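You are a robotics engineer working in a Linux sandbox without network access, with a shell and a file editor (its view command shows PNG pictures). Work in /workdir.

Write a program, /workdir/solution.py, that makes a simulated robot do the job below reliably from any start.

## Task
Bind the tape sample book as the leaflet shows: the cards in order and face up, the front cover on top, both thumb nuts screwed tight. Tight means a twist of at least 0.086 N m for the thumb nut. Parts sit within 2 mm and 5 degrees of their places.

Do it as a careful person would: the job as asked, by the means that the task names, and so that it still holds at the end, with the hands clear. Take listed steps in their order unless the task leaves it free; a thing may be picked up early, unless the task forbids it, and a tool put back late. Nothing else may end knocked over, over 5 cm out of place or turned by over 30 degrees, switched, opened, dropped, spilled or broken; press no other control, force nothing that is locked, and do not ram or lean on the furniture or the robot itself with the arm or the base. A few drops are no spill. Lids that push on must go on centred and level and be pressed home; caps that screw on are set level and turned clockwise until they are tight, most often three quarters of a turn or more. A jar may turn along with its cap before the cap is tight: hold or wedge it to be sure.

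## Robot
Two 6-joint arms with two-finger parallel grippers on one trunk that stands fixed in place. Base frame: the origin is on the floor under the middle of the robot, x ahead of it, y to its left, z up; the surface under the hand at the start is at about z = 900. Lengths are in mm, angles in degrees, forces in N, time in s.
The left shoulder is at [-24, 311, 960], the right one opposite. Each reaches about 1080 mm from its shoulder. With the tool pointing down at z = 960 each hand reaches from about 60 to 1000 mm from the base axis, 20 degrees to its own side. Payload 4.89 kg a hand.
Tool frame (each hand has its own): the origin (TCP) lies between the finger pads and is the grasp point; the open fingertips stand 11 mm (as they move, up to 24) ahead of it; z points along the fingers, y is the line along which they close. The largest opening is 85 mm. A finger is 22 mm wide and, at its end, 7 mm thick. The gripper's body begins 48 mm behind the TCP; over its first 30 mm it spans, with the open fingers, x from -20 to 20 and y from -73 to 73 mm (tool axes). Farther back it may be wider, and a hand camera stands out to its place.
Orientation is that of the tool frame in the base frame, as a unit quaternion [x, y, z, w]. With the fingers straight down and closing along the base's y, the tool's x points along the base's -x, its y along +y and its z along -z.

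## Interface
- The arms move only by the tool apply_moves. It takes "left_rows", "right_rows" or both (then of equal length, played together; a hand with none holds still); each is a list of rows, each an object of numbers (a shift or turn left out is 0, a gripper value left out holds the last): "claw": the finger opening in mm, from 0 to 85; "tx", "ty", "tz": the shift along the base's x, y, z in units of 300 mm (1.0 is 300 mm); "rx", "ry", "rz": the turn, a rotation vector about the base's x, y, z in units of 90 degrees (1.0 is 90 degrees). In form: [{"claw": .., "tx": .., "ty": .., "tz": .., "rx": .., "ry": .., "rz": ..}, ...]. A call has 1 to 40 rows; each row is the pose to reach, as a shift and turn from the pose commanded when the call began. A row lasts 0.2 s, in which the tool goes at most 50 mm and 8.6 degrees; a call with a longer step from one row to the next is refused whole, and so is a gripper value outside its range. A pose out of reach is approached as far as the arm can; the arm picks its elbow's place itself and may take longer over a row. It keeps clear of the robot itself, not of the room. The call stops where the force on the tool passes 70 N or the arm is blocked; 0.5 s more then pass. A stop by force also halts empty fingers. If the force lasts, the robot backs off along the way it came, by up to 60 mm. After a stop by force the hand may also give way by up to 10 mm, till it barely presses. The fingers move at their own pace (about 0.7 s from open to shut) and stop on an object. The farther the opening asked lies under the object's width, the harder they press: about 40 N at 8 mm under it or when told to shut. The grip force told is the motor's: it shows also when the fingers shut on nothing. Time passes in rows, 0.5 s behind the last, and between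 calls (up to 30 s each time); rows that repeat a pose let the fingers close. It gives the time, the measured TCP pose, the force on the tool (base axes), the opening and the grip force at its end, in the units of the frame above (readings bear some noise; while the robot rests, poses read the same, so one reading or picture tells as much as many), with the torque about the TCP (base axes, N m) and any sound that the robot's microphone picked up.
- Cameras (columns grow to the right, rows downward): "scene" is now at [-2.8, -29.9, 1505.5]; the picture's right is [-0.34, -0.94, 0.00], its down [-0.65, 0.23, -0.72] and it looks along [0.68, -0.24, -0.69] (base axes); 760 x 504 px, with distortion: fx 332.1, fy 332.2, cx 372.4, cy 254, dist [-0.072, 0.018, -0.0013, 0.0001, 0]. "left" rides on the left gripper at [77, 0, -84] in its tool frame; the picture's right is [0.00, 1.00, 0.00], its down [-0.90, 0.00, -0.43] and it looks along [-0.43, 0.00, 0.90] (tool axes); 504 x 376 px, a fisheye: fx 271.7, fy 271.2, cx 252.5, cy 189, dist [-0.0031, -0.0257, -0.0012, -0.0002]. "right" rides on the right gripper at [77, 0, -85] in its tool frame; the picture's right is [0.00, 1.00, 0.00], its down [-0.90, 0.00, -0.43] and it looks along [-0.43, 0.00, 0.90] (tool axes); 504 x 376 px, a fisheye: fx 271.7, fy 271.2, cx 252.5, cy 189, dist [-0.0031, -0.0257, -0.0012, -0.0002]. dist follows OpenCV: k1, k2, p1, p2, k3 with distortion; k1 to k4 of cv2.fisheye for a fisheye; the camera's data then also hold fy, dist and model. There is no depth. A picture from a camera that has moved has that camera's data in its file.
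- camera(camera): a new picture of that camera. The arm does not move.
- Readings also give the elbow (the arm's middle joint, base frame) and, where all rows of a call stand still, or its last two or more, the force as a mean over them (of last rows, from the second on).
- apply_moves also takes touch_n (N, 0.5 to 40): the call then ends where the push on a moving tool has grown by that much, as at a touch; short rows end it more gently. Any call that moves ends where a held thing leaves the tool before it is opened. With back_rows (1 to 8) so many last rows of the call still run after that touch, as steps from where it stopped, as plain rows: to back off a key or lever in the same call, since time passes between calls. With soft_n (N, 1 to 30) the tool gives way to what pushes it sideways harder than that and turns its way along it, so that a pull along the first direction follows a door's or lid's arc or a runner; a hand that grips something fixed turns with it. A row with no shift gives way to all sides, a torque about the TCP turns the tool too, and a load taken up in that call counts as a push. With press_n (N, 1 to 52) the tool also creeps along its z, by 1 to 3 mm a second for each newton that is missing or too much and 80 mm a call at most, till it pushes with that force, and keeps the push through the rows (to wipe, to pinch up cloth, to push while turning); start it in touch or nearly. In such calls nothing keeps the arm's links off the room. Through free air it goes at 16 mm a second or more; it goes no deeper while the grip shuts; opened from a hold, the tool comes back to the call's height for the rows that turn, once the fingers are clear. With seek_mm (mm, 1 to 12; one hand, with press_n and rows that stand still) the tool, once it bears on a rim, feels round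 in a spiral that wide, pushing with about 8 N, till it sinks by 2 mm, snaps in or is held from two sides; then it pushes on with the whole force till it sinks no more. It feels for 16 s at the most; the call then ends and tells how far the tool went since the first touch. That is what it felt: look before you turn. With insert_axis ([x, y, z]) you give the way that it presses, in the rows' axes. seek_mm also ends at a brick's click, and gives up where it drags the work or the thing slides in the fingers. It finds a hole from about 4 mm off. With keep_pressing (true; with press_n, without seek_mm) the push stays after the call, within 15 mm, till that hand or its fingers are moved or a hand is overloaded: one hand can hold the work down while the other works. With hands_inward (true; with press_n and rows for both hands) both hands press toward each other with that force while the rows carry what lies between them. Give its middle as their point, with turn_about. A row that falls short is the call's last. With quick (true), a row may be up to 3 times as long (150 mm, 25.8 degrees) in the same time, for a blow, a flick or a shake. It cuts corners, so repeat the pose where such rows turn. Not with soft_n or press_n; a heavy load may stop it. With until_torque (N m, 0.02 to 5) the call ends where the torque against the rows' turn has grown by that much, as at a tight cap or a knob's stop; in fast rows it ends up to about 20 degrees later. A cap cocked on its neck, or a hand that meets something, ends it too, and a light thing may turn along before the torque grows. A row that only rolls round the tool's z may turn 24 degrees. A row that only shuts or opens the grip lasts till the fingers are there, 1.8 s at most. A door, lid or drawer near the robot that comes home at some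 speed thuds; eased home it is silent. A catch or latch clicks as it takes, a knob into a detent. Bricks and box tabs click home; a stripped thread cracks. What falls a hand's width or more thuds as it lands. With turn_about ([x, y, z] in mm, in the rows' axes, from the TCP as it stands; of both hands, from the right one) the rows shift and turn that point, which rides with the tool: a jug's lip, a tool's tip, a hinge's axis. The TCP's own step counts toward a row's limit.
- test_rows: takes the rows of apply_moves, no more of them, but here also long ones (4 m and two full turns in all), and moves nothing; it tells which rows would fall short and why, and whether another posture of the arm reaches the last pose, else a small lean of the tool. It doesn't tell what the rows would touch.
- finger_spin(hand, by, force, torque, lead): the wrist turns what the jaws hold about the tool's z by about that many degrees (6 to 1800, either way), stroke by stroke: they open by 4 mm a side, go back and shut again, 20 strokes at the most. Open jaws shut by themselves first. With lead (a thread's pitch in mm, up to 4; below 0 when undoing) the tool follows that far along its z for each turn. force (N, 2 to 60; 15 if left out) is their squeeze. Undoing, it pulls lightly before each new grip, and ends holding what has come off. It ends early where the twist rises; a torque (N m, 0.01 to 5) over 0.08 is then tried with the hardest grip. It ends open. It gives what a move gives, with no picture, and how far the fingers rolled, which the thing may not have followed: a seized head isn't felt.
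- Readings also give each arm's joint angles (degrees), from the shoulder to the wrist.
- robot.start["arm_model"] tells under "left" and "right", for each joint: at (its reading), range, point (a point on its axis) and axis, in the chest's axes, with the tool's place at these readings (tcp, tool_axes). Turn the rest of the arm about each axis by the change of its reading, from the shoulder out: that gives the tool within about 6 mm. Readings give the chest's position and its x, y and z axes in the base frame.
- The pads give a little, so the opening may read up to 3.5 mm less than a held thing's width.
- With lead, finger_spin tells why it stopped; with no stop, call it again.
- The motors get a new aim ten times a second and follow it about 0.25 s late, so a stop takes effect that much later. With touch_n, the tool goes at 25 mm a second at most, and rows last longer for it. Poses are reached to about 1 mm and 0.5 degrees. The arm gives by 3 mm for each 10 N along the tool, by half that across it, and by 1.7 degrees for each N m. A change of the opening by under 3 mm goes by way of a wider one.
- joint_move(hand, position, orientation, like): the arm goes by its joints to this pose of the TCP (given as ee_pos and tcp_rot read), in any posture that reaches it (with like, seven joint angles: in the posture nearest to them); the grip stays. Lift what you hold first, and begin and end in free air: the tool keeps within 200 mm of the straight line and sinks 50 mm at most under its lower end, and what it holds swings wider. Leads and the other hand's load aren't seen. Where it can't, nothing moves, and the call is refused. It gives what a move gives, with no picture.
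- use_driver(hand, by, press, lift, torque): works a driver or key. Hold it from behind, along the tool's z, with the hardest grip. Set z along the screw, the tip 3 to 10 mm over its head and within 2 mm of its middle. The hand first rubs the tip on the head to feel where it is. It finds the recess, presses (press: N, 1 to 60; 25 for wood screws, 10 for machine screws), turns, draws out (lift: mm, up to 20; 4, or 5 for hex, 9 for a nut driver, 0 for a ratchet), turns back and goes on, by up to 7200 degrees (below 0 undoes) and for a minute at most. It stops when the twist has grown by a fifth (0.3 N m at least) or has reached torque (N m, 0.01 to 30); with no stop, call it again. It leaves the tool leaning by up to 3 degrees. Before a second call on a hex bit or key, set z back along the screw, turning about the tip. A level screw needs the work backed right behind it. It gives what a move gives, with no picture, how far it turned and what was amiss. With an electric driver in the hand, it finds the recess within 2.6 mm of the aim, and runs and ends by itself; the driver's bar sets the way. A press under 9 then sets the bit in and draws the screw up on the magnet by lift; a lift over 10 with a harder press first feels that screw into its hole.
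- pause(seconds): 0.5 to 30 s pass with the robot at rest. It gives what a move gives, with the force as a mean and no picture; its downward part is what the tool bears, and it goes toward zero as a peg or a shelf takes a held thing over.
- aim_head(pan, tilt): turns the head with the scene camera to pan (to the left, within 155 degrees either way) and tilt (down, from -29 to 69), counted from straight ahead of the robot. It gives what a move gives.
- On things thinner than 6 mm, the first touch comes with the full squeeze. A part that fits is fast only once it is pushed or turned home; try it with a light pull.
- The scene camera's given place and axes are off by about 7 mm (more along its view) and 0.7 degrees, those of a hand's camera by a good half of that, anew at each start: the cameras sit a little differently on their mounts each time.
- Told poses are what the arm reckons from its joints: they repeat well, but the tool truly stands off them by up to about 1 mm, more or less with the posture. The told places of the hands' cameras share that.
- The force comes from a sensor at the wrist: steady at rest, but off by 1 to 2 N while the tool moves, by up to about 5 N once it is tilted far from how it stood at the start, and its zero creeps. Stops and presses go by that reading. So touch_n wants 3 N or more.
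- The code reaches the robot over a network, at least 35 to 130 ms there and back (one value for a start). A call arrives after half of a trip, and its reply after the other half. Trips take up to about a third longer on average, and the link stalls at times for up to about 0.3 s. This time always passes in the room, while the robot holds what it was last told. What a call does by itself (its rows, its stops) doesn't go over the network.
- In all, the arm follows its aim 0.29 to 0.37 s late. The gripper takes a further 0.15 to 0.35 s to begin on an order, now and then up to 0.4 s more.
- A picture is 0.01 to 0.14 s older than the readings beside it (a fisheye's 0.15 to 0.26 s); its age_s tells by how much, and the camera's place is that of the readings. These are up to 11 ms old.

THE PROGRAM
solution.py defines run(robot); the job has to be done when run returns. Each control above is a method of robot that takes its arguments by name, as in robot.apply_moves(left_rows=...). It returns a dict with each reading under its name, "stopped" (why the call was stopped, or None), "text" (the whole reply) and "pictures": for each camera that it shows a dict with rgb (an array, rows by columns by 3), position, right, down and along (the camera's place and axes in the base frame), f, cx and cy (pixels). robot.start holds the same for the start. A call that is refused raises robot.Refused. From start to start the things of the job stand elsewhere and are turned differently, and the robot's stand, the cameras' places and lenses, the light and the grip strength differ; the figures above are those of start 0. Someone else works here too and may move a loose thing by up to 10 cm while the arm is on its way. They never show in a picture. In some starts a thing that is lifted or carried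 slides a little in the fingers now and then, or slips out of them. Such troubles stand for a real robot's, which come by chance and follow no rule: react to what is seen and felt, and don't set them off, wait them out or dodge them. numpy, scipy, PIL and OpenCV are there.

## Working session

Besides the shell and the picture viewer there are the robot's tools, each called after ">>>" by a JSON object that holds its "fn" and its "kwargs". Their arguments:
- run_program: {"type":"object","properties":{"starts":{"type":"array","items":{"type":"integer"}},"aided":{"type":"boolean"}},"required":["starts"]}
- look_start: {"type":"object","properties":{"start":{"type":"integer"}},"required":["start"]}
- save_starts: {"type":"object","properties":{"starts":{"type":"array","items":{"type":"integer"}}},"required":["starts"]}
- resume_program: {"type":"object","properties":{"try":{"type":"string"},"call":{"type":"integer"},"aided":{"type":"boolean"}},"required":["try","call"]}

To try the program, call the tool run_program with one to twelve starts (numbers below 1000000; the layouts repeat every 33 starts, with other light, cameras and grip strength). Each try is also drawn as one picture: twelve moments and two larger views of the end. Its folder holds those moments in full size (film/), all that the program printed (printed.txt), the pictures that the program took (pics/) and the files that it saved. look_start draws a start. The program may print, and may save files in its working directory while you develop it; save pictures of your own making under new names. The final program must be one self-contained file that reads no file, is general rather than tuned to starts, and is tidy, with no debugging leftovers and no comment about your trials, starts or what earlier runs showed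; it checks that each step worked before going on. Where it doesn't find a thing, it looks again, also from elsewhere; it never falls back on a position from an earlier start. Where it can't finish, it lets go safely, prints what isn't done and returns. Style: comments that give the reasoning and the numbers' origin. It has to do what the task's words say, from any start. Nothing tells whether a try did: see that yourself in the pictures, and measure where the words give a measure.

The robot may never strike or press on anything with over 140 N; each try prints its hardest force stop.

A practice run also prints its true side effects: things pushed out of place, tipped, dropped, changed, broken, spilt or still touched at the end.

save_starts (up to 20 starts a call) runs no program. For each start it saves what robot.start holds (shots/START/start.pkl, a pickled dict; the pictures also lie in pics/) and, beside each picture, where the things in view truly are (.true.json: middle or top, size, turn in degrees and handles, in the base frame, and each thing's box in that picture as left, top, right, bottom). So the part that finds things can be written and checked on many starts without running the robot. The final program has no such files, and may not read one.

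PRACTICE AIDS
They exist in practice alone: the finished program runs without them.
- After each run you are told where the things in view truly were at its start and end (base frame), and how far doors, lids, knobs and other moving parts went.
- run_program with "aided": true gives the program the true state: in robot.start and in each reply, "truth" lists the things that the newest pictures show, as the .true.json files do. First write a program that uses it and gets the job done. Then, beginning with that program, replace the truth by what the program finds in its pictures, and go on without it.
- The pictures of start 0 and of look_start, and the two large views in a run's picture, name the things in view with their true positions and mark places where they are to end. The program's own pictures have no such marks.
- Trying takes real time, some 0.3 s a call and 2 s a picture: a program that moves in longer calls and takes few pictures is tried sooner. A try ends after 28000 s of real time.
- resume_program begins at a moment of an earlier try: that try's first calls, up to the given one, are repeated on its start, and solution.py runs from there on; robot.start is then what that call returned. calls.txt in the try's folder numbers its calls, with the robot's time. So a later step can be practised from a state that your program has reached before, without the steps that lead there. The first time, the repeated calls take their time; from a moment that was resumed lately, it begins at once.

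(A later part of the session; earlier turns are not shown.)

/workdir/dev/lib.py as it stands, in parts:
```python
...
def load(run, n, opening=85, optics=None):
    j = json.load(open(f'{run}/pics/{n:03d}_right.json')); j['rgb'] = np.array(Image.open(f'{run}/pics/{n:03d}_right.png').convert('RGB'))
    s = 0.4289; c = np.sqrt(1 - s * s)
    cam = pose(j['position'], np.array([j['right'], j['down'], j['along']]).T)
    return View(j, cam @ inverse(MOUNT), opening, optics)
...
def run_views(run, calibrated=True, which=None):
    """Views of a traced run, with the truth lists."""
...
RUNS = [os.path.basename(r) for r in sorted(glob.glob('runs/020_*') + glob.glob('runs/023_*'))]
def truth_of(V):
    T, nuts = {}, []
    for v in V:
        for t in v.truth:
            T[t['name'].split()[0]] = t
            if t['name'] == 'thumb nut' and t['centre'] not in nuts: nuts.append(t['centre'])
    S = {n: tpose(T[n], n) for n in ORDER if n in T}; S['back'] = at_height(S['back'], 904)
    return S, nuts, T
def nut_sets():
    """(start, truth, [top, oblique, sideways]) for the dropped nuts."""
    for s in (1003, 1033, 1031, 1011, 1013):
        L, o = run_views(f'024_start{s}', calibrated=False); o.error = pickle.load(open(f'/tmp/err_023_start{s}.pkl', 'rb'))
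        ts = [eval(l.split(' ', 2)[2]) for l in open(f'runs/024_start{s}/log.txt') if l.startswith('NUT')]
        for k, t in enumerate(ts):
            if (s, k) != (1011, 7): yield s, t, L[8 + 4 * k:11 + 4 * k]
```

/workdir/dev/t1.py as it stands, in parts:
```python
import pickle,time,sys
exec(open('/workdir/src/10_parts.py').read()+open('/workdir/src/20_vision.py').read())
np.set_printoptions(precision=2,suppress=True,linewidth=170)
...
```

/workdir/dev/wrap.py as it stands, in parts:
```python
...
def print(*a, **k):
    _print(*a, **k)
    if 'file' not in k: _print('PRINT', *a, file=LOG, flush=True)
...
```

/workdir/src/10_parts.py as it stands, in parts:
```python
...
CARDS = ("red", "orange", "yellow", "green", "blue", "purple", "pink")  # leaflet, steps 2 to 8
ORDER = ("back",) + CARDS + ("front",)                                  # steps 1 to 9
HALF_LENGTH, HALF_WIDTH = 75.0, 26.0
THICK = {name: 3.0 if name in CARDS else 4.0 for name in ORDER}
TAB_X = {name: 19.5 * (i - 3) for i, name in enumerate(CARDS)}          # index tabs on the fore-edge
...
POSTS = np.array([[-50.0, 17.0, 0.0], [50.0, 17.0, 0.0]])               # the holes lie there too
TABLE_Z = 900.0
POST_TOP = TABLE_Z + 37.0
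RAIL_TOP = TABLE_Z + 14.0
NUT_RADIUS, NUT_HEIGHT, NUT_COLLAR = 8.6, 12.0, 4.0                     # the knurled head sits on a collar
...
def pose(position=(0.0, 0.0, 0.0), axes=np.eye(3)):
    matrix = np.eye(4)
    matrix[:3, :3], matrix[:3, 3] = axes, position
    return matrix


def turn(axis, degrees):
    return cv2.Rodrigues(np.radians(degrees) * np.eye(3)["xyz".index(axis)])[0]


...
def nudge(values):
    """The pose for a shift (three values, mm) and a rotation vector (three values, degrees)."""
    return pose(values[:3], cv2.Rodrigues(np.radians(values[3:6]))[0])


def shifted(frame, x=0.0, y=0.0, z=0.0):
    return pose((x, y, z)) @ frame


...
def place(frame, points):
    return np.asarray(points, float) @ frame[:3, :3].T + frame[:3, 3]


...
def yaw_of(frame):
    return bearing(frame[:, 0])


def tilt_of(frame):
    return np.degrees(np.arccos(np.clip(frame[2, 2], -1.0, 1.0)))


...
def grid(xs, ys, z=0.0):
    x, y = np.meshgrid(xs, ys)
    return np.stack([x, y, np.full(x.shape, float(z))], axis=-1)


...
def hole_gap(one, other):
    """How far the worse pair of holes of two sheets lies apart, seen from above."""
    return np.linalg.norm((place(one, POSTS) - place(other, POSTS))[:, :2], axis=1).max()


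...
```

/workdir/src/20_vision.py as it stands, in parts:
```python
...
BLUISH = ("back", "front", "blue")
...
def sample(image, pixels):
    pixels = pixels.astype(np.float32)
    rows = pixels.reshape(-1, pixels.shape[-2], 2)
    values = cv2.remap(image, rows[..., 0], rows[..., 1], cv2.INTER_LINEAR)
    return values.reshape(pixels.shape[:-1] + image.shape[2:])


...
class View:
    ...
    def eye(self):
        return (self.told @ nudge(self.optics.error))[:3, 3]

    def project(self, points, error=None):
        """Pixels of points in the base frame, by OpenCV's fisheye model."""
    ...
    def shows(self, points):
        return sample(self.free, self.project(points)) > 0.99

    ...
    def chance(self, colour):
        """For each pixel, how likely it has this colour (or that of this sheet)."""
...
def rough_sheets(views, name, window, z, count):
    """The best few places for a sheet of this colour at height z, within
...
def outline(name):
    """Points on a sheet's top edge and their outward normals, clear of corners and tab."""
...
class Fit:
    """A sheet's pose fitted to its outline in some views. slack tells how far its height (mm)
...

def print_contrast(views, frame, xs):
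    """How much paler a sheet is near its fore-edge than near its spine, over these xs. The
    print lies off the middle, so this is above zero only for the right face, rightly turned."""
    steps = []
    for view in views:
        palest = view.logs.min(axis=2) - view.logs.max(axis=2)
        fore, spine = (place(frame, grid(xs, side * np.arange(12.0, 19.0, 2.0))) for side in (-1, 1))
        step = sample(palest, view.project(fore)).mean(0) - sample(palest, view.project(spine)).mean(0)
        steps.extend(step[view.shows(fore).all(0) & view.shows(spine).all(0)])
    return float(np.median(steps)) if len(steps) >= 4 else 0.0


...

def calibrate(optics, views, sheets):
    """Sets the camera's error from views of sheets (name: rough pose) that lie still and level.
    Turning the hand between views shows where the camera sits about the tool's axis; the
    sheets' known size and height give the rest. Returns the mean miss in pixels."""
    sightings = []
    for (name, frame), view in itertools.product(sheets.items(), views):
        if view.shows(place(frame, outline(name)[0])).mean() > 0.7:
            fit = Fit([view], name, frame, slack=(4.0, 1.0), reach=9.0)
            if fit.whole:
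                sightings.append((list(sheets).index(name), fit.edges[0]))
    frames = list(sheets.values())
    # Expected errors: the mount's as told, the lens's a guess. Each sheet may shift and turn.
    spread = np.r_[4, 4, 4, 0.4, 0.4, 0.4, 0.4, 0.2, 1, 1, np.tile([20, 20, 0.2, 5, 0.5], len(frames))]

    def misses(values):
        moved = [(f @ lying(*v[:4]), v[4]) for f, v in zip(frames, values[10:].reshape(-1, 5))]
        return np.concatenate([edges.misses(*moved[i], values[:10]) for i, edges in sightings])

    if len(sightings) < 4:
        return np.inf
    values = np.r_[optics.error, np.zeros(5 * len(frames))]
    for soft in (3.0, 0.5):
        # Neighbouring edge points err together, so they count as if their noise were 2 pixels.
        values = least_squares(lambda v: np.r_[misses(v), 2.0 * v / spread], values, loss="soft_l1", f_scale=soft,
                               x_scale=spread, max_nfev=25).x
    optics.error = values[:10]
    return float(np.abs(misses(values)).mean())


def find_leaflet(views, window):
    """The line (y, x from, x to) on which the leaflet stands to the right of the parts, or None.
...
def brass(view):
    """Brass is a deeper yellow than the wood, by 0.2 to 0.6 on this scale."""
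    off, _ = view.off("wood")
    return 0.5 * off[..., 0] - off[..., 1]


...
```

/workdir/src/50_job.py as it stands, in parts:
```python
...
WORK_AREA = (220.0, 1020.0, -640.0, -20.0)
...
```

```bash
cd /workdir; python3 - <<'E'
import re
p='src/20_vision.py'; s=open(p).read()
a=s.index('def print_contrast'); b=s.index('def calibrate')
new='''def print_contrast(view, frame, xs):
    """How much paler a sheet is near its fore-edge than near its spine, over these xs. The
    print lies off the middle, so this is above zero only for the right face, rightly turned."""
    palest = view.logs.min(axis=2) - view.logs.max(axis=2)
    fore, spine = (place(frame, grid(xs, side * np.arange(12.0, 19.0, 2.0))) for side in (-1, 1))
    steps = sample(palest, view.project(fore)).mean(0) - sample(palest, view.project(spine)).mean(0)
    steps = steps[view.shows(fore).all(0) & view.shows(spine).all(0)]
    return float(np.median(steps)) if len(steps) >= 4 else 0.0


def tab_evidence(view, name, frame):
    """How likely the place of this card's index tab has the card's colour; a half if it is hidden."""
    points = place(frame, grid(TAB_X[name] + np.arange(-5.0, 5.1, 2.5), -HALF_WIDTH - np.arange(2.5, 5.0)))
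    return float(sample(view.chance(name), view.project(points)).mean()) if view.shows(points).all() else 0.5


def post_evidence(view, frame):
    """The share of the posts' length that differs from what lies beside it in the picture."""
    hits = []
    for foot in place(frame, POSTS):
        axis = np.array([(foot[0], foot[1], z) for z in np.arange(TABLE_Z + 8, POST_TOP, 2.0)])
        aside = np.cross(foot - view.eye(), (0, 0, 1))
        aside *= 5.5 / (np.linalg.norm(aside) + 1e-9)
        middle, left, right = (sample(view.logs, view.project(axis + s * aside)) for s in (0, -1, 1))
        odd = np.minimum(np.linalg.norm(middle - left, axis=1), np.linalg.norm(middle - right, axis=1))
        hits.extend(odd[view.shows(axis)] > 0.2)
    return float(np.mean(hits)) if hits else 0.0


HALF_TURN = pose(axes=turn("z", 180))


def identify(view, name, frame):
    """frame turned so that its y points to the spine, if the sheet there is this one, face up.
    The back cover is plain (contrast within 0.06) and has posts. A card has its tab and print all
    along (0.08 and more). The front cover's label (0.19 and more) leaves its ends bare."""
    for side in (frame, frame @ HALF_TURN):
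        middle = print_contrast(view, side, np.arange(-35.0, 36.0, 2.5))
        ends = print_contrast(view, side, np.r_[-66.0:-53.0:2.0, 54.0:67.0:2.0])
        if name == "back":
            posts = post_evidence(view, side)
            matches = abs(middle) < 0.1 and posts > max(0.6, post_evidence(view, side @ HALF_TURN) + 0.25)
        elif name == "front":
            matches = middle > 0.12 and ends < min(0.1, 0.4 * middle)
        else:
            matches = middle > 0.05 and tab_evidence(view, name, side) > 0.35 and (name != "blue" or ends > 0.1)
        if matches:
            return side
    return None


# A sheet that has fallen may lean on a rail, the book or the posts: its tilts about x and y, degrees.
LEANS = [(0, 0, 0), (20, 0, 0), (-20, 0, 0), (0, 12, 0), (0, -12, 0), (45, 0, 0), (-45, 0, 0)]


def find_sheet(views, name, window, heights, leans=LEANS[:1]):
    """The pose of this sheet within window, lying face up at about one of the heights, or None."""
    guesses = [guess for z in heights for guess in rough_sheets(views, name, window, z, 4 if name in BLUISH else 2)]
    for lean, guess in itertools.product(leans, guesses):
        # The view that shows most of the sheet, and most steeply, is the one to trust.
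        rim = place(guess, outline(name)[0])
        ranked = sorted(views, key=lambda v: np.linalg.norm(v.eye() - guess[:3, 3]) / (v.shows(rim).mean() + 0.01) ** 3)
        for view in ranked[:2]:
            fit = Fit([view], name, guess @ nudge(np.r_[0.0, 0.0, 0.0, lean]), reach=10.0 if any(lean) else 7.0)
            frame = identify(view, name, fit.frame) if fit.whole else None
            if frame is not None:
                fit = Fit([view], name, frame, reach=2.0)
                if fit.whole:
                    return fit.frame
    return None


'''
open(p,'w').write(s[:a]+new+s[b:])
E
cat > /tmp/e2e.py <<'E'
exec(open('/workdir/dev/lib.py').read())
import sys,time
for r in RUNS[int(sys.argv[1])::2]:
    L,o=run_views(r,calibrated=False); o.error=np.zeros(10); V=L[:4]; t0=time.time()
    S,nuts,T=truth_of(V)
    out=[]; sheets={}
    for n in ORDER:
        hs=[904.0] if n=='back' else [RAIL_TOP+THICK[n],TABLE_Z+THICK[n]]
        f=find_sheet(V,n,WORK_AREA,hs)
        if f is None: out.append(n+':None'); continue
        sheets[n]=f
        if n in S:
            g=hole_gap(f,S[n]); dz=f[2,3]-S[n][2,3]
            out.append('%s %.0f/%.0f'%(n[:2],g,dz)+('!!' if g>9 or abs(dz)>7 else ''))
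    leaf=find_leaflet(V,WORK_AREA)
    print(r[4:],'%.0fs'%(time.time()-t0),*out,'leaf',leaf and np.round(leaf),T['sample']['centre'][:2] if 'sample' in T else None,flush=True)
E
python3 /tmp/e2e.py 0 > /tmp/o0 2>&1 & python3 /tmp/e2e.py 1 > /tmp/o1 2>&1; wait; cat /tmp/o0 /tmp/o1
```

```text
start1 12s ba 5/2 re 4/1 or 5/2 ye 5/1 gr 5/5 bl 4/2 pu 5/2 pi 5/2 fr 4/4 leaf [-552.  436.  868.] [650.0, -641.0]
start24 10s ba 6/5 re 5/4 or 4/7!! ye 5/4 gr 6/3 bl 4/5 pu 5/5 pi 5/4 fr 5/6 leaf [-604.  464.  900.] [665.0, -646.0]
start27 9s ba 6/-4 re 7/-5 or 8/-4 ye 7/-3 gr 8/-6 bl 7/-6 pu 7/-2 pi 6/-2 fr 8/-4 leaf [-552.  400.  776.] [611.0, -650.0]
start3 9s ba 4/5 re 3/1 or 3/2 ye 3/1 gr 2/1 bl 3/1 pu 3/3 pi 4/1 fr 3/5 leaf [-452.  416.  820.] [629.0, -548.0]
start32 10s ba 1/2 re 2/-2 or 3/-4 ye 2/-4 gr 2/1 bl 2/-1 pu 1/-2 pi 1/-3 fr 2/0 leaf [-492.  376.  804.] [590.0, -594.0]
start7 9s ba 1/-1 re 1/-4 or 2/-4 ye 2/-5 gr 2/-1 bl 1/-3 pu 2/-3 pi 2/-3 fr 1/-2 leaf [-636.  496.  944.] [712.0, -691.0]
start1001 10s ba 1/3 re 2/-0 or 2/1 ye 3/0 gr 3/-4 bl 2/0 pu 2/1 pi 3/0 fr 2/1 leaf [-444.  464.  892.] [676.0, -542.0]
start1011 10s ba 8/1 re 7/-4 or 7/-5 ye 8/-4 gr 7/-5 bl 7/-3 pu 8/-3 pi 7/-3 front:None leaf [-448.  468.  900.] [690.0, -544.0]
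start1015 8s ba 2/2 re 3/-1 or 4/-1 ye 3/-4 green:None bl 3/0 pu 3/-1 pi 2/-2 fr 4/0 leaf [-464.  472.  880.] [687.0, -549.0]
start1019 8s ba 4/-1 re 2/-6 or 4/-5 ye 2/-7 gr 4/-4 bl 3/-5 pu 2/-5 pi 2/-6 fr 3/-6 leaf [-592.  376.  808.] [590.0, -694.0]
start1028 8s ba 5/-7!! re 3/-9!! or 2/-10!! ye 2/-10!! gr 3/-10!! bl 3/-9!! pu 3/-8!! pi 3/-9!! fr 2/-8!! leaf [-564.  364.  796.] [585.0, -640.0]
start1031 8s ba 1/-4 re 1/-7 or 1/-7 ye 1/-9!! gr 3/-12!! bl 2/-5 pu 1/-8!! pi 1/-6 fr 1/-9!! leaf [-464.  420.  852.] [640.0, -544.0]
start2 10s ba 8/3 re 7/0 or 7/-0 ye 8/1 gr 6/1 bl 6/1 pu 8/-0 pi 8/1 fr 7/0 leaf [-476.  428.  880.] [656.0, -542.0]
start25 10s ba 2/0 re 2/0 or 3/3 ye 2/-1 gr 21/-29!! bl 1/-1 pu 2/-1 pi 1/-2 fr 1/-2 leaf [-488.  512.  908.] [687.0, -549.0]
start29 10s ba 8/5 re 7/3 or 8/3 ye 6/0 gr 7/3 bl 7/4 pu 6/1 pi 7/2 fr 8/5 leaf [-644.  372.  812.] [590.0, -694.0]
start30 9s ba 194/10!! re 3/-0 or 3/-2 ye 2/-2 gr 3/-0 bl 2/0 pu 3/-1 pi 3/-1 fr 3/1 leaf [-504.  464.  904.] [679.0, -599.0]
start5 9s ba 5/-0 re 5/-5 or 4/-4 ye 5/-5 gr 4/-4 bl 5/-3 pu 5/-5 pi 6/-5 fr 4/-4 leaf [-544.  368.  800.] [585.0, -640.0]
start8 10s ba 3/3 re 2/-3 or 1/-1 ye 1/-4 gr 4/-6 bl 3/-3 pu 1/-3 pi 1/-3 fr 2/-3 leaf [-480.  420.  856.] [640.0, -544.0]
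start1003 8s ba 7/2 re 7/-2 or 7/1 ye 8/-1 gr 7/-2 bl 7/-0 pu 7/-1 pi 7/-0 fr 5/-2 leaf [-480.  416.  848.] [640.0, -544.0]
start1013 9s ba 1/0 re 1/-2 or 1/0 ye 2/-3 gr 1/-3 bl 1/-1 pu 1/-1 pi 2/-3 fr 1/-3 leaf [-480.  460.  832.] [622.0, -549.0]
start1018 9s ba 1/-2 re 1/-4 or 1/-4 ye 2/-4 gr 0/-7!! bl 2/-5 pu 2/-3 pi 2/-4 fr 1/-5 leaf [-484.  428.  864.] [649.0, -548.0]
start1020 9s ba 1/-4 re 1/-8!! or 2/-9!! ye 1/-7!! gr 2/-9!! bl 1/-7!! pu 2/-7 pi 1/-7 fr 2/-7 leaf [-496.  536.  892.] [679.0, -599.0]
start1029 8s ba 8/15!! re 9/11!! or 9/8!! ye 8/8!! gr 9/4!! bl 9/12!! pu 9/7!! pi 8/10!! fr 9/10!! leaf [-444.  424.  780.] [640.0, -544.0]
start1033 8s ba 3/0 re 3/-1 or 4/-1 ye 5/1 gr 2/-1 bl 3/-1 pu 4/2 pi 3/0 fr 3/1 leaf [-548.  416.  768.] [628.0, -643.0]
```

```bash
cd /workdir; cat > /tmp/v.py <<'E'
exec(open('/workdir/dev/lib.py').read())
rows=[]
for r,n in (('020_start30','back'),('020_start25','green'),('023_start1011','front'),('023_start1015','green')):
    L,o=run_views(r,calibrated=False); o.error=np.zeros(10); V=L[:4]; S,nuts,T=truth_of(V)
    hs=[904.0] if n=='back' else [RAIL_TOP+THICK[n],TABLE_Z+THICK[n]]
    f=find_sheet(V,n,WORK_AREA,hs); ims=[]
    print(r,n,S[n][:3,3],None if f is None else (f[:3,3],tilt_of(f)))
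    for i,v in enumerate(V):
        im=v.rgb.copy()
        if f is not None:
            for p in v.project(place(f,outline(n)[0])): cv2.circle(im,tuple(int(c) for c in p),1,(255,0,255),-1)
        sh=v.shows(place(S[n],outline(n)[0])).mean()
        if sh>0.5:
            fit=Fit([v],n,S[n],reach=9.0); print('   ',i,round(sh,2),fit.whole,round(fit.share,2),fit.sides,fit.frame[:3,3],print_contrast(v,fit.frame,np.arange(-35.,36,2.5)),print_contrast(v,fit.frame,np.r_[-66.:-53:2,54.:67:2]),post_evidence(v,fit.frame),post_evidence(v,fit.frame@HALF_TURN))
        ims.append(im)
    rows.append(np.hstack(ims[1:]))
Image.fromarray(np.vstack(rows)).save('/tmp/v.png')
E
python3 /tmp/v.py
```

```text
020_start30 back [ 647. -336.  904.] (array([ 536.49, -173.59,  914.05]), np.float64(1.3371272970739778))
    0 1.0 True 0.96 [22, 21, 47, 42] [ 647.84 -334.11  905.92] 0.05424720048904419 0.04845792055130005 1.0 0.23333333333333334
    1 1.0 True 1.0 [22, 22, 47, 47] [ 648.32 -334.08  906.79] 0.0198134183883667 -0.05246227979660034 1.0 0.23333333333333334
    2 1.0 True 1.0 [22, 22, 47, 47] [ 649.05 -334.53  906.52] 0.014130055904388428 -0.12141725420951843 1.0 0.0
020_start25 green [ 922.63 -128.48  917.  ] (array([ 932.38, -112.16,  887.89]), np.float64(8.085208101322765))
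    3 0.86 False 0.93 [22, 0, 47, 35] [ 924.93 -126.03  910.12] 0.47401416301727295 0.6180877685546875 0.6 0.26666666666666666
023_start1011 front [ 924. -201.  918.] None
    1 0.64 True 0.68 [22, 9, 47, 16] [ 897.99 -205.86  907.63] -0.03664499521255493 -0.0771191343665123 0.12 0.5416666666666666
    2 0.93 True 0.85 [22, 22, 46, 16] [ 916.3  -206.55  916.84] -0.038515299558639526 -0.03836189955472946 0.3 0.3
    3 1.0 True 0.99 [22, 22, 45, 47] [ 917.47 -206.43  916.57] -0.05863037705421448 -0.024968430399894714 0.3 0.3
023_start1015 green [ 922.63 -128.48  917.  ] None
    3 0.88 False 0.91 [22, 1, 47, 31] [ 924.83 -123.5   913.13] 0.22735971212387085 0.2773481011390686 0.6 0.4
```

View /tmp/v.png

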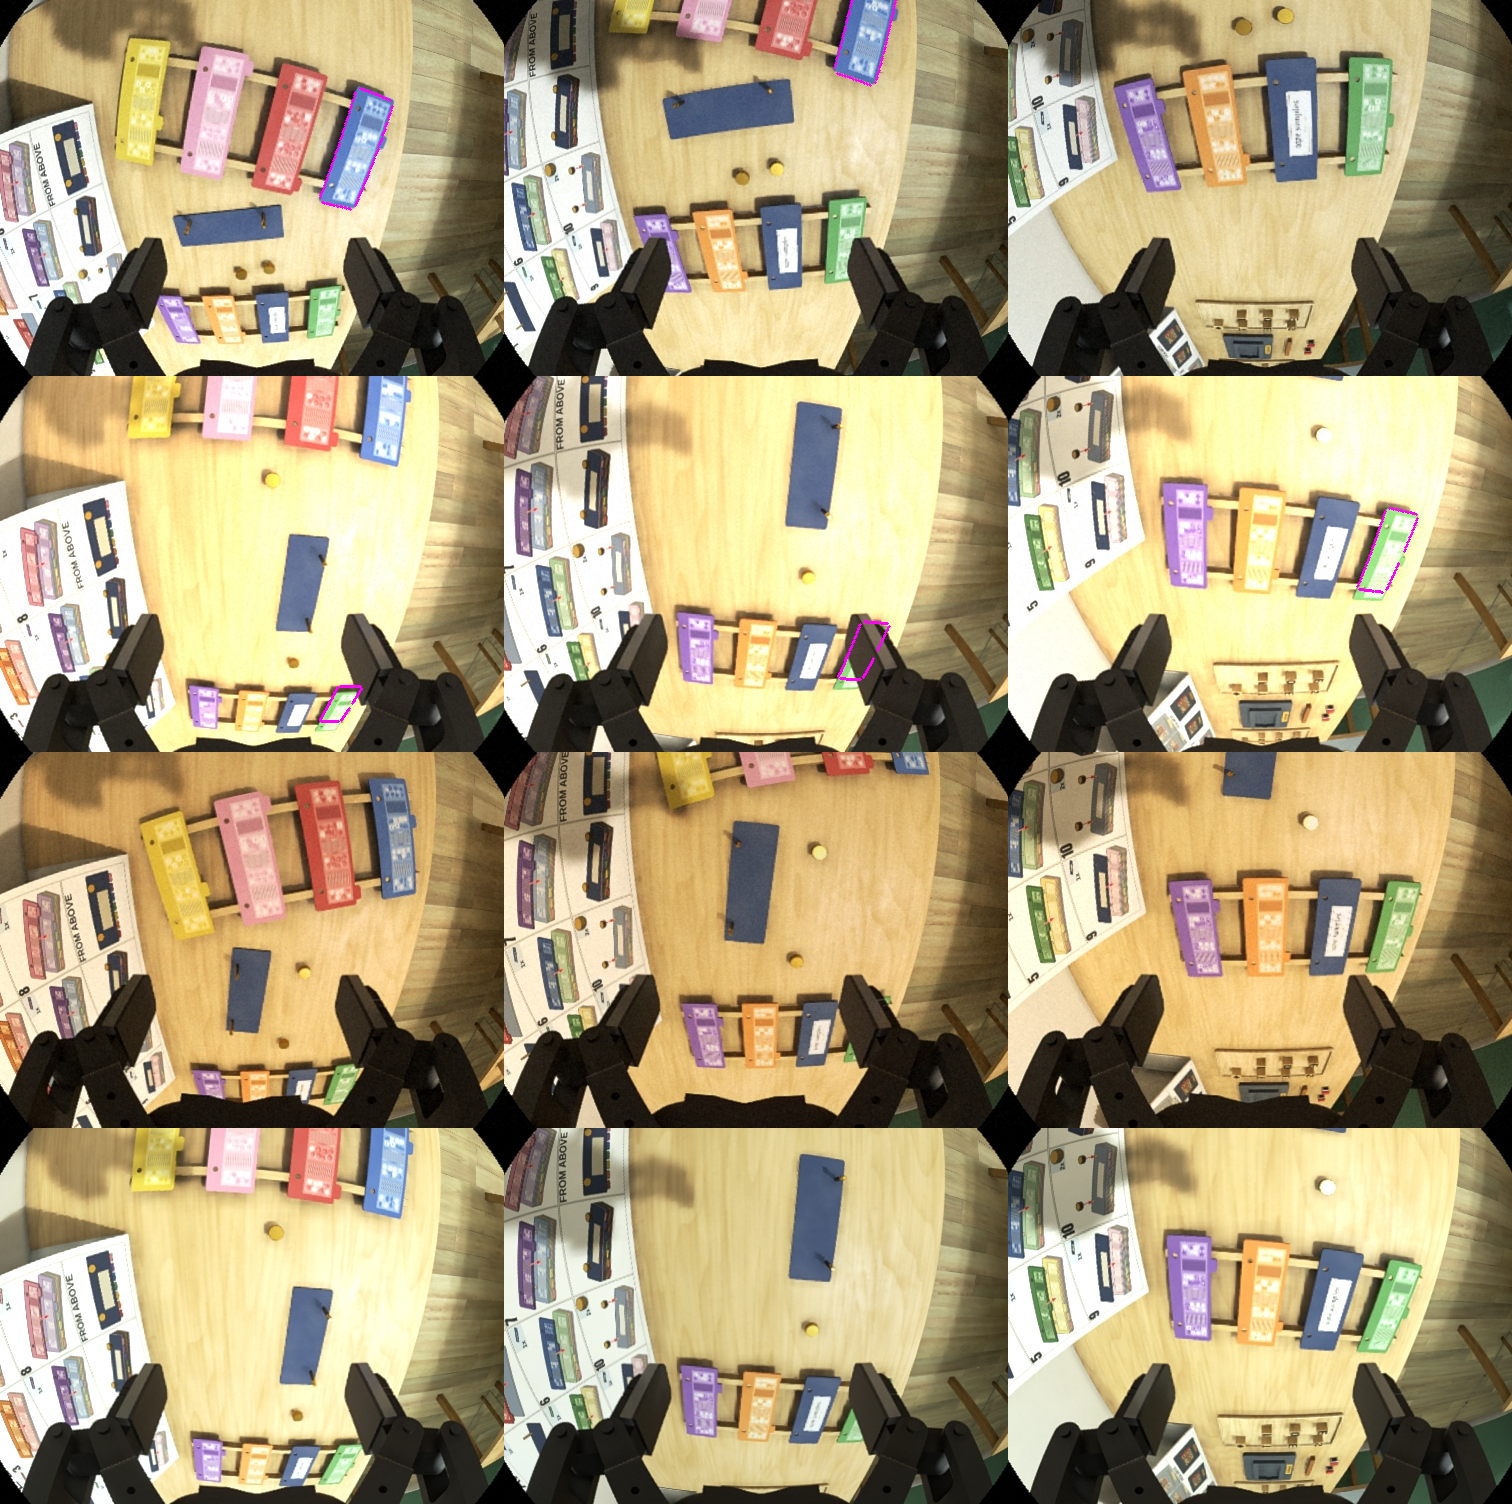

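```bash
cd /workdir; cat > /tmp/id2.py <<'E'
exec(open('/workdir/dev/lib.py').read())
import sys
def band(v,layer,f,xs,ys):
    p=place(f,grid(xs,ys)); return sample(layer,v.project(p)).mean(0), v.shows(p).all(0)
def con(v,layer,f,xs,a,b):
    (A,sa),(B,sb)=band(v,layer,f,xs,a),band(v,layer,f,xs,b); d=(A-B)[sa&sb]
    return np.median(d) if len(d)>=4 else np.nan
R={}
mid,ends=np.arange(-35.,36,2.5),np.r_[-66.:-53:2,54.:67:2]
for r in RUNS[int(sys.argv[1])::2]:
    L,o=run_views(r); V=L[:7] if r.startswith('020') else L[:16]
    if r in('020_start25','020_start29','020_start30'): V=V[:4]
    S,nuts,T=truth_of(V[:4])
    for n,f in S.items():
        for i,v in enumerate(V):
            if v.shows(place(f,outline(n)[0])[None]).mean()>0.8:
                fit=Fit([v],n,f,reach=7.0)
                if not fit.whole: continue
                lo=v.logs.min(2); red=v.logs[...,0]; sat=lo-v.logs.max(2)
                F=np.arange(12.,19,2); x=[]
                for g in (fit.frame,fit.frame@HALF_TURN):
                    x+=[con(v,lo,g,mid,-F,F),con(v,lo,g,ends,-F,F),con(v,sat,g,mid,-F,F),con(v,sat,g,ends,-F,F),tab_evidence(v,n if n in CARDS else 'blue',g),post_evidence(v,g)]
                R.setdefault(n,[]).append((r,i,*x))
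pickle.dump(R,open('/tmp/id2_%s.pkl'%sys.argv[1],'wb'))
E
python3 /tmp/id2.py 0 & python3 /tmp/id2.py 1; wait; python3 - <<'E'
import pickle,numpy as np
np.set_printoptions(precision=2,suppress=True,linewidth=200)
A,B=(pickle.load(open(f'/tmp/id2_{i}.pkl','rb')) for i in (0,1))
for n in A:
    a=np.array([y[2:] for y in A[n]+B[n]],float); print(n,len(a))
    for k,nm in enumerate(['lo mid','lo ends','sat mid','sat ends','tab','post']):
        if n in('back','front','blue') or k in (0,2,4): print('   %-9s'%nm,np.nanpercentile(a[:,k],[0,2,10,50,90,98,100]), '| turned',np.nanpercentile(a[:,k+6],[0,50,98,100]) if k>3 else '')
E
```

```text
back 139
   lo mid    [-0.03  0.    0.02  0.05  0.07  0.08  0.1 ] | turned 
   lo ends   [-0.12 -0.07 -0.01  0.1   0.25  0.35  0.5 ] | turned 
   sat mid   [-0.05 -0.03  0.01  0.02  0.03  0.04  0.06] | turned 
   sat ends  [-0.2  -0.12 -0.09 -0.04  0.04  0.06  0.09] | turned 
   tab       [0.   0.   0.   0.   0.   0.02 0.5 ] | turned [0.   0.   0.01 0.5 ]
   post      [0.77 0.87 0.93 1.   1.   1.   1.  ] | turned [0.   0.03 0.4  0.47]
red 52
   lo mid    [0.36 0.39 0.46 0.55 0.65 0.69 0.71] | turned 
   sat mid   [0.21 0.22 0.25 0.32 0.5  0.66 0.68] | turned 
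   tab       [0.5  0.5  0.5  0.97 1.   1.   1.  ] | turned [0.   0.   0.06 0.23]
orange 83
   lo mid    [0.48 0.51 0.54 0.6  0.67 0.71 0.71] | turned 
   sat mid   [0.41 0.42 0.47 0.55 0.65 0.71 0.71] | turned 
   tab       [0.41 0.49 0.77 0.97 1.   1.   1.  ] | turned [0.   0.02 0.37 0.5 ]
yellow 48
   lo mid    [0.37 0.4  0.42 0.47 0.57 0.63 0.69] | turned 
   sat mid   [0.27 0.3  0.31 0.38 0.52 0.59 0.69] | turned 
   tab       [1. 1. 1. 1. 1. 1. 1.] | turned [0.   0.   0.07 0.16]
green 52
   lo mid    [0.42 0.44 0.5  0.59 0.67 0.73 0.73] | turned 
   sat mid   [0.14 0.15 0.19 0.24 0.29 0.49 0.52] | turned 
   tab       [0.5  0.86 0.95 1.   1.   1.   1.  ] | turned [0.   0.06 0.82 0.83]
blue 45
   lo mid    [0.5  0.5  0.54 0.64 0.71 0.74 0.79] | turned 
   lo ends   [0.46 0.49 0.55 0.65 0.72 0.8  0.86] | turned 
   sat mid   [0.28 0.29 0.32 0.36 0.41 0.46 0.57] | turned 
   sat ends  [0.15 0.16 0.2  0.26 0.32 0.56 0.6 ] | turned 
   tab       [0.5  0.5  0.82 0.95 1.   1.   1.  ] | turned [0.   0.07 0.62 0.69]
   post      [0.3  0.33 0.53 0.63 0.83 0.87 0.93] | turned [0.17 0.43 0.77 0.8 ]
purple 59
   lo mid    [0.41 0.43 0.44 0.5  0.56 0.6  0.61] | turned 
   sat mid   [0.09 0.11 0.13 0.24 0.28 0.28 0.31] | turned 
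   tab       [0.59 0.75 0.86 0.99 1.   1.   1.  ] | turned [0.  0.  0.5 0.5]
pink 57
   lo mid    [0.18 0.22 0.24 0.32 0.4  0.44 0.5 ] | turned 
   sat mid   [0.08 0.08 0.11 0.21 0.36 0.44 0.49] | turned 
   tab       [0.5  0.85 0.91 0.98 0.99 1.   1.  ] | turned [0.  0.  0.5 0.5]
front 79
   lo mid    [1.   1.05 1.12 1.29 1.47 1.5  1.51] | turned 
   lo ends   [-0.09 -0.08 -0.06 -0.01  0.04  0.09  0.33] | turned 
   sat mid   [-0.15 -0.05  0.19  0.34  0.45  0.56  0.57] | turned 
   sat ends  [-0.13 -0.05 -0.05 -0.04 -0.01  0.02  0.05] | turned 
   tab       [0.   0.   0.   0.   0.   0.47 0.5 ] | turned [0.   0.   0.14 0.27]
   post      [0.   0.1  0.2  0.37 0.6  0.7  0.77] | turned [0.   0.13 0.41 0.53]
```

```bash
cd /workdir; python3 - <<'E'
p='src/20_vision.py'; s=open(p).read()
a=s.index('def print_contrast'); b=s.index('def tab_evidence')
s=s[:a]+'''def print_contrast(view, layer, frame, xs):
    """By how much layer is higher near a sheet's fore-edge than near its spine, over these xs.
    The print lies off the middle, so it shows thus only on the right face, rightly turned."""
    fore, spine = (place(frame, grid(xs, side * np.arange(12.0, 19.0, 2.0))) for side in (-1, 1))
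    steps = sample(layer, view.project(fore)).mean(0) - sample(layer, view.project(spine)).mean(0)
    steps = steps[view.shows(fore).all(0) & view.shows(spine).all(0)]
    return float(np.median(steps)) if len(steps) >= 4 else np.nan


'''+s[b:]
a=s.index('def identify'); b=s.index('# A sheet that has fallen may lean')
s=s[:a]+'''def identify(view, name, frame):
    """frame turned so that its y points to the spine, if the sheet there is this one, face up."""
    lightness = view.logs.min(axis=2)
    paleness = lightness - view.logs.max(axis=2)        # which shade doesn't change
    middle, ends = np.arange(-35.0, 36.0, 2.5), np.r_[-66.0:-53.0:2.0, 54.0:67.0:2.0]
    for side in (frame, frame @ HALF_TURN):
        light = print_contrast(view, lightness, side, middle)
        # The front cover's white label (a contrast of 1 and more) leaves its ends bare.
        label = light - print_contrast(view, lightness, side, ends)
        if name == "front":
            matches = light > 0.7 and label > 0.5
        elif name == "back":
            # It is plain (a contrast within 0.1) and bears the posts.
            matches = abs(light) < 0.25 and post_evidence(view, side) > max(0.6, post_evidence(view, side @ HALF_TURN) + 0.25)
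        else:
            # A card's print pales it by 0.08 (pink) and more, all along.
            matches = (print_contrast(view, paleness, side, middle) > 0.04 and tab_evidence(view, name, side) > 0.35
                       and (name != "blue" or label < 0.4))
        if matches:
            return side
    return None


'''+s[b:]
open(p,'w').write(s)
E
python3 /tmp/e2e.py 0 > /tmp/o0 2>&1 & python3 /tmp/e2e.py 1 > /tmp/o1 2>&1; wait; cat /tmp/o0 /tmp/o1 | grep -E "None|[0-9][0-9]/" | cut -c1-150
cat > /tmp/v.py <<'E'
exec(open('/workdir/dev/lib.py').read())
L,o=run_views('020_start30',calibrated=False); o.error=np.zeros(10); V=L[:4]
for g in rough_sheets(V,'back',WORK_AREA,904,4):
    for v in V:
        f=Fit([v],'back',g,reach=7.0)
        if f.whole: print(g[:2,3],f.frame[:3,3],yaw_of(f.frame),f.share,f.sides,print_contrast(v,v.logs.min(2),f.frame,np.arange(-35.,36,2.5)),identify(v,'back',f.frame) is not None)
E
python3 /tmp/v.py
```

```text
start1015 5s ba 2/2 re 3/-1 or 4/-1 ye 3/-4 green:None bl 3/0 pu 3/-1 pi 2/-2 fr 4/0 leaf [-464.  472.  880.] [687.0, -549.0]
start25 4s ba 2/0 re 2/0 or 3/3 ye 2/-1 gr 21/-29!! bl 1/-1 pu 2/-1 pi 1/-2 fr 1/-2 leaf [-488.  512.  908.] [687.0, -549.0]
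[ 535. -170.] [ 537.08 -173.27  913.21] 166.50921796218535 1.0 [22, 22, 47, 5] nan False
[ 535. -170.] [ 534.09 -174.69  917.15] 166.7611961283016 0.9565217391304348 [22, 22, 47, 41] 0.7048686146736145 False
[ 647.5 -332.5] [ 648.1  -334.12  905.65] 98.33218832438412 0.9565217391304348 [22, 21, 47, 42] 0.09887504577636719 True
[ 647.5 -332.5] [ 648.37 -334.08  906.69] 97.67769635893494 1.0 [22, 22, 47, 47] 0.058863282203674316 True
[ 647.5 -332.5] [ 648.98 -334.72  907.07] 97.73395382674168 1.0 [22, 22, 47, 47] 0.04944264888763428 True
[ 847.5 -262.5] [ 837.89 -263.21  921.87] 5.371767465674571 1.0 [22, 22, 47, 47] -1.352097511291504 False
[ 847.5 -262.5] [ 839.79 -263.28  921.07] 5.6407295449885595 1.0 [22, 22, 47, 47] -1.4735466241836548 False
[ 847.5 -262.5] [ 841.56 -263.06  918.43] 5.595629005035132 1.0 [22, 22, 47, 47] -1.4794323444366455 False
```

```bash
cd /workdir; cat dev/nutdrop.py | head -60; cat > /tmp/ns.py <<'E'
exec(open('/workdir/dev/lib.py').read())
def nut_rims(count=24):
    """The head's and the collar's two rims each, in the nut's frame."""
    ring = np.array([turn("z", a)[:, 0] for a in np.arange(count) * 360 / count])
    return [np.vstack([r * ring + (0, 0, z) for z in zs]) for r, zs in ((NUT_RADIUS, (NUT_COLLAR, NUT_HEIGHT)), (5.0, (0.0, NUT_COLLAR)))]
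def resting(x,y,z,tilt,az):
    axes=turn('z',az)@turn('y',tilt); f=pose((x,y,0)-axes[:,2]*6.0,axes)
    return shifted(f,z=z-place(f,np.vstack(nut_rims()))[:,2].min())
STATES=[(0,0),(180,0)]+[(t,a) for t in (48,90) for a in range(0,360,15)]
def nut_state(views,x,y,z,lo=0.05,hi=0.25):
    spots=grid(np.arange(-14,14.1,0.5),np.arange(-14,14.1,0.5)); out=[]
    pre=[]
    for v in views:
        c,e=v.project(np.array([(x,y,z+6.0),(x,y+1,z+6.0)])); corner=c.round().astype(int)-60
        px=grid(np.arange(121),np.arange(121))[...,:2]+corner
        gain=(2*np.clip((sample(brass(v),px)-lo)/(hi-lo),0,1)-1)*sample(v.free,px)
        pre.append((corner,gain.astype(np.float32),v.project(spots+(x,y,z+6.0))-c+60,(np.linalg.norm(v.eye()-(x,y,z))/v.focal[0])**2))
    for t,a in STATES:
        f=resting(x,y,z,t,a); total=0
        for v,(corner,gain,at,area) in zip(views,pre):
            m=np.zeros((121*4,121*4),np.uint8)
            for part in nut_rims(): cv2.fillConvexPoly(m,cv2.convexHull(((v.project(place(f,part))-corner)*4+1.5).round().astype(np.int32)),255)
            m=cv2.resize(m,(121,121),interpolation=cv2.INTER_AREA).astype(np.float32)/255
            total=total+sample(cv2.filter2D(gain,-1,m,borderType=cv2.BORDER_CONSTANT),at)*area
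        i=np.unravel_index(total.argmax(),total.shape); out.append((total[i]/len(views),t,a,*(spots[i][:2]+(x,y))))
    return out
if __name__=='__main__':
  import time
  rng=np.random.default_rng(0)
  for s,t,V in nut_sets():
    c=np.array(t['centre']); g=c[:2]+rng.uniform(-4,4,2); line=[]
    for sub in ((0,1),(0,1,2)):
        t0=time.time(); o=nut_state([V[i] for i in sub],*g,900.0)
        best={k:max(x for x in o if x[1]==k) for k in (0,48,90,180)}; b=max(o); second=sorted(x[0] for x in best.values())[-2]
        line.append('%s %3d az%3d sc %.0f margin %.0f err %.1f'%('ok ' if abs(b[1]-t['tilt'])<10 else 'BAD',b[1],b[2],b[0],b[0]-second,np.linalg.norm(np.array(b[3:])-c[:2])))
    print(s,'tilt %3.0f z%.0f'%(t['tilt'],c[2]),' | '.join(line),'%.1fs'%(time.time()-t0))
E
python3 /tmp/ns.py
```

```text
def _tp(t, n): return lying(t['centre'][0], t['centre'][1], t['foot_top_z'][0] + THICK[n], t['yaw']) @ pose((0, 3.5 * (n in CARDS), 0))
def _run(robot):
    job = Binder(robot); self = job; hand = self.right
    rng = np.random.default_rng(int(abs(robot.start['right_ee_pos'][0] * 10)))
    self.left.move(at_height(LEFT_PARK, self.left.aim[2, 3]), claw=0)
    hand.move(at_height(hand.aim, max(hand.aim[2, 3], 1200.0)))
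    hand.move(pose((420, -300, 1200), DOWN))
    views = self.survey(-300.0)
    self.optics.wood = wood_hue(views)
    pickle.dump((self.optics.error, self.optics.wood), open('optics.pkl', 'wb'))
    T, nuts = {}, []
    for d in robot.views:
        for t in d['truth']:
            T[t['name'].split()[0]] = t
            if t['name'] == 'thumb nut' and t['centre'] not in nuts: nuts.append(t['centre'])
    l = T['sample']['centre']; hand.leaflet = (l[1] + 104, l[0] - 216, l[0] + 216)
    S = {n: _tp(T[n], n) for n in ORDER}; S['back'] = at_height(S['back'], 904)
    for yaw in (0, -90, 90):
        hand.travel(pose((*S["back"][:2, 3], 1020), turn("z", yaw) @ DOWN)); self.look()
    obs = np.vstack([sheet_points(n, f) for n, f in S.items()] + [np.array(nuts)])
    g = grid(np.arange(S['red'][0, 3], S['orange'][0, 3], 10.), np.arange(l[1] + 200, S['blue'][1, 3] - 30, 10.), 900).reshape(-1, 3)
    spot = g[np.linalg.norm(g[:, None, :2] - obs[None, :, :2], axis=2).min(1).argmax()]
    c = np.array(min(nuts, key=lambda c: np.linalg.norm(c - spot)))
    def truth():
        return min((t for t in robot.views[-1]['truth'] if t['name'] == 'thumb nut'), key=lambda t: np.linalg.norm(t['centre'] - spot))
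    for k in range(9):
        try:
            tool = tips_at(c[0], c[1], 902.5 if k else 904, 17.2, 0)
            hand.travel(shifted(tool, z=25), claw=40); hand.lower(tool, step=5); hand.set_claw(8)
            lean = (0, 0, 0, 25, 45, 0, 50, 50, 0)[k]
            hand.travel(tips_at(spot[0], spot[1], 955 if lean == 0 else 935, 17.2, rng.uniform(-30, 30) if lean == 0 else 0, lean, 0))
            hand.set_claw(40)
        except Trouble as e: log('trouble', e)
        hand.travel(tips_at(spot[0] + 65, spot[1], 975, 85, 0), claw=85); self.look()
        t = truth(); c = np.array(t['centre']); log('NUT', k, t)
        for dx, dy in ((65, 0), (-10, 0), (50, 80)):
            hand.travel(tips_at(c[0] + dx, c[1] + dy, 955, 85, 0), claw=85); self.look()
    hand.rise(80)
1003 tilt   0 z906 ok    0 az  0 sc 252 margin 7 err 0.2 | ok    0 az  0 sc 255 margin 7 err 0.2 0.4s
1003 tilt 180 z906 ok  180 az  0 sc 241 margin 16 err 0.2 | ok  180 az  0 sc 241 margin 18 err 0.2 0.5s
1003 tilt  90 z909 ok   90 az255 sc 195 margin 42 err 0.9 | ok   90 az255 sc 207 margin 34 err 0.9 0.4s
1003 tilt  90 z909 ok   90 az270 sc 189 margin 39 err 0.2 | ok   90 az270 sc 199 margin 27 err 0.4 0.4s
1003 tilt  90 z909 ok   90 az270 sc 185 margin 46 err 1.0 | ok   90 az270 sc 195 margin 36 err 1.0 0.4s
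1003 tilt  90 z909 ok   90 az270 sc 187 margin 34 err 0.7 | ok   90 az270 sc 205 margin 27 err 0.7 0.3s
1003 tilt  90 z909 ok   90 az270 sc 189 margin 42 err 0.8 | ok   90 az270 sc 205 margin 31 err 0.8 0.3s
1003 tilt  90 z909 ok   90 az270 sc 196 margin 34 err 1.1 | ok   90 az270 sc 210 margin 27 err 1.1 0.4s
1003 tilt  90 z909 ok   90 az285 sc 197 margin 36 err 0.8 | ok   90 az285 sc 211 margin 29 err 0.8 0.4s
1033 tilt  90 z909 ok   90 az270 sc 179 margin 44 err 1.0 | ok   90 az270 sc 183 margin 35 err 0.6 0.4s
1033 tilt   0 z906 ok    0 az  0 sc 257 margin 6 err 0.9 | ok    0 az  0 sc 261 margin 6 err 0.9 0.4s
1033 tilt 180 z906 ok  180 az  0 sc 235 margin 14 err 0.9 | ok  180 az  0 sc 228 margin 9 err 0.9 0.4s
1033 tilt   0 z906 ok    0 az  0 sc 270 margin 6 err 0.1 | ok    0 az  0 sc 263 margin 4 err 0.1 0.4s
1033 tilt   0 z906 ok    0 az  0 sc 266 margin 4 err 0.6 | ok    0 az  0 sc 257 margin 1 err 0.5 0.3s
1033 tilt 180 z906 ok  180 az  0 sc 256 margin 8 err 0.2 | BAD   0 az  0 sc 240 margin 1 err 1.0 0.3s
1033 tilt 180 z906 ok  180 az  0 sc 249 margin 13 err 0.1 | ok  180 az  0 sc 230 margin 8 err 0.4 0.3s
1033 tilt 180 z906 ok  180 az  0 sc 233 margin 20 err 0.6 | ok  180 az  0 sc 227 margin 16 err 0.6 0.3s
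1033 tilt   0 z906 ok    0 az  0 sc 262 margin 6 err 0.5 | ok    0 az  0 sc 265 margin 6 err 0.5 0.3s
1031 tilt   0 z906 BAD  90 az330 sc 169 margin 5 err 2.7 | BAD  90 az315 sc 180 margin 6 err 2.4 0.4s
1031 tilt 180 z906 ok  180 az  0 sc 144 margin 5 err 1.4 | ok  180 az  0 sc 124 margin 0 err 1.0 0.4s
1031 tilt 180 z906 BAD  90 az330 sc 113 margin 7 err 3.3 | BAD  90 az315 sc 129 margin 3 err 2.8 0.4s
1031 tilt   0 z906 BAD  90 az330 sc 140 margin 1 err 2.1 | BAD  90 az330 sc 165 margin 5 err 2.1 0.5s
1031 tilt  49 z909 ok   48 az  0 sc 232 margin 25 err 0.4 | ok   48 az  0 sc 200 margin 25 err 0.4 0.4s
1031 tilt   0 z906 BAD  90 az345 sc 142 margin 9 err 2.4 | BAD  90 az330 sc 163 margin 9 err 2.2 0.3s
1031 tilt   0 z906 BAD  90 az345 sc 144 margin 10 err 2.5 | BAD  90 az315 sc 160 margin 9 err 2.3 0.3s
1031 tilt   0 z906 BAD  90 az330 sc 151 margin 1 err 2.6 | BAD  90 az315 sc 173 margin 2 err 2.7 0.3s
1031 tilt 180 z906 ok  180 az  0 sc 143 margin 1 err 0.5 | ok  180 az  0 sc 153 margin 4 err 0.5 0.4s
1011 tilt  90 z909 ok   90 az285 sc 186 margin 42 err 1.9 | ok   90 az285 sc 191 margin 32 err 1.2 0.4s
1011 tilt  90 z909 ok   90 az285 sc 183 margin 45 err 0.5 | ok   90 az285 sc 174 margin 31 err 0.5 0.4s
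1011 tilt  90 z909 ok   90 az285 sc 190 margin 41 err 1.1 | ok   90 az285 sc 191 margin 33 err 1.1 0.3s
1011 tilt  90 z909 ok   90 az270 sc 194 margin 45 err 1.8 | ok   90 az270 sc 182 margin 34 err 1.8 0.3s
1011 tilt   0 z906 ok    0 az  0 sc 226 margin 7 err 1.7 | ok    0 az  0 sc 226 margin 7 err 1.7 0.3s
1011 tilt   0 z906 ok    0 az  0 sc 265 margin 6 err 1.2 | ok    0 az  0 sc 246 margin 2 err 1.2 0.3s
1011 tilt  90 z909 ok   90 az 45 sc 119 margin 25 err 0.9 | ok   90 az 45 sc 126 margin 29 err 0.9 0.5s
1011 tilt  90 z909 ok   90 az315 sc 117 margin 24 err 1.3 | ok   90 az330 sc 128 margin 18 err 1.0 0.4s
1013 tilt   0 z906 BAD 180 az  0 sc 251 margin 2 err 1.4 | ok    0 az  0 sc 239 margin 2 err 0.9 0.4s
1013 tilt 180 z906 ok  180 az  0 sc 246 margin 18 err 0.1 | ok  180 az  0 sc 231 margin 27 err 0.1 0.3s
1013 tilt 180 z906 ok  180 az  0 sc 238 margin 23 err 1.0 | ok  180 az  0 sc 231 margin 27 err 0.6 0.3s
1013 tilt 180 z906 ok  180 az  0 sc 239 margin 21 err 0.7 | ok  180 az  0 sc 225 margin 24 err 0.7 0.3s
1013 tilt  90 z909 ok   90 az240 sc 154 margin 36 err 0.4 | ok   90 az240 sc 167 margin 29 err 0.2 0.3s
1013 tilt  90 z909 ok   90 az270 sc 182 margin 42 err 0.7 | ok   90 az270 sc 192 margin 30 err 1.1 0.3s
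1013 tilt  90 z909 ok   90 az270 sc 182 margin 43 err 0.4 | ok   90 az270 sc 194 margin 29 err 0.4 0.3s
1013 tilt  90 z909 ok   90 az270 sc 178 margin 47 err 0.4 | ok   90 az270 sc 184 margin 32 err 0.9 0.3s
1013 tilt 180 z906 ok  180 az  0 sc 243 margin 23 err 0.7 | ok  180 az  0 sc 225 margin 27 err 0.7 0.3s
```

```bash
cd /workdir; cat > /tmp/v.py <<'E'
exec(open('/workdir/dev/lib.py').read())
tiles={0:[],180:[]}; seen={}
for s,t,V in nut_sets():
    k=int(round(t['tilt']/90)*90)
    if abs(t['tilt']-k)>5 or k==90: continue
    seen[s,k]=seen.get((s,k),0)+1
    if seen[s,k]>(2 if s in(1031,1033,1013) else 1): continue
    row=[]
    for v in V:
        c=v.project(np.array(t['centre'],float)).round().astype(int)
        row.append(cv2.resize(v.rgb[c[1]-26:c[1]+26,c[0]-26:c[0]+26],None,fx=3,fy=3,interpolation=cv2.INTER_CUBIC))
    im=np.vstack(row); cv2.putText(im,f'{s} {k}',(2,14),0,0.5,(255,0,0),1); tiles[k].append(im)
n=max(map(len,tiles.values()))
Image.fromarray(np.vstack([np.hstack(x+[x[0]*0]*(n-len(x))) for x in tiles.values()])).save('/tmp/v.png')
E
python3 /tmp/v.py
```

```text
(no output)
```

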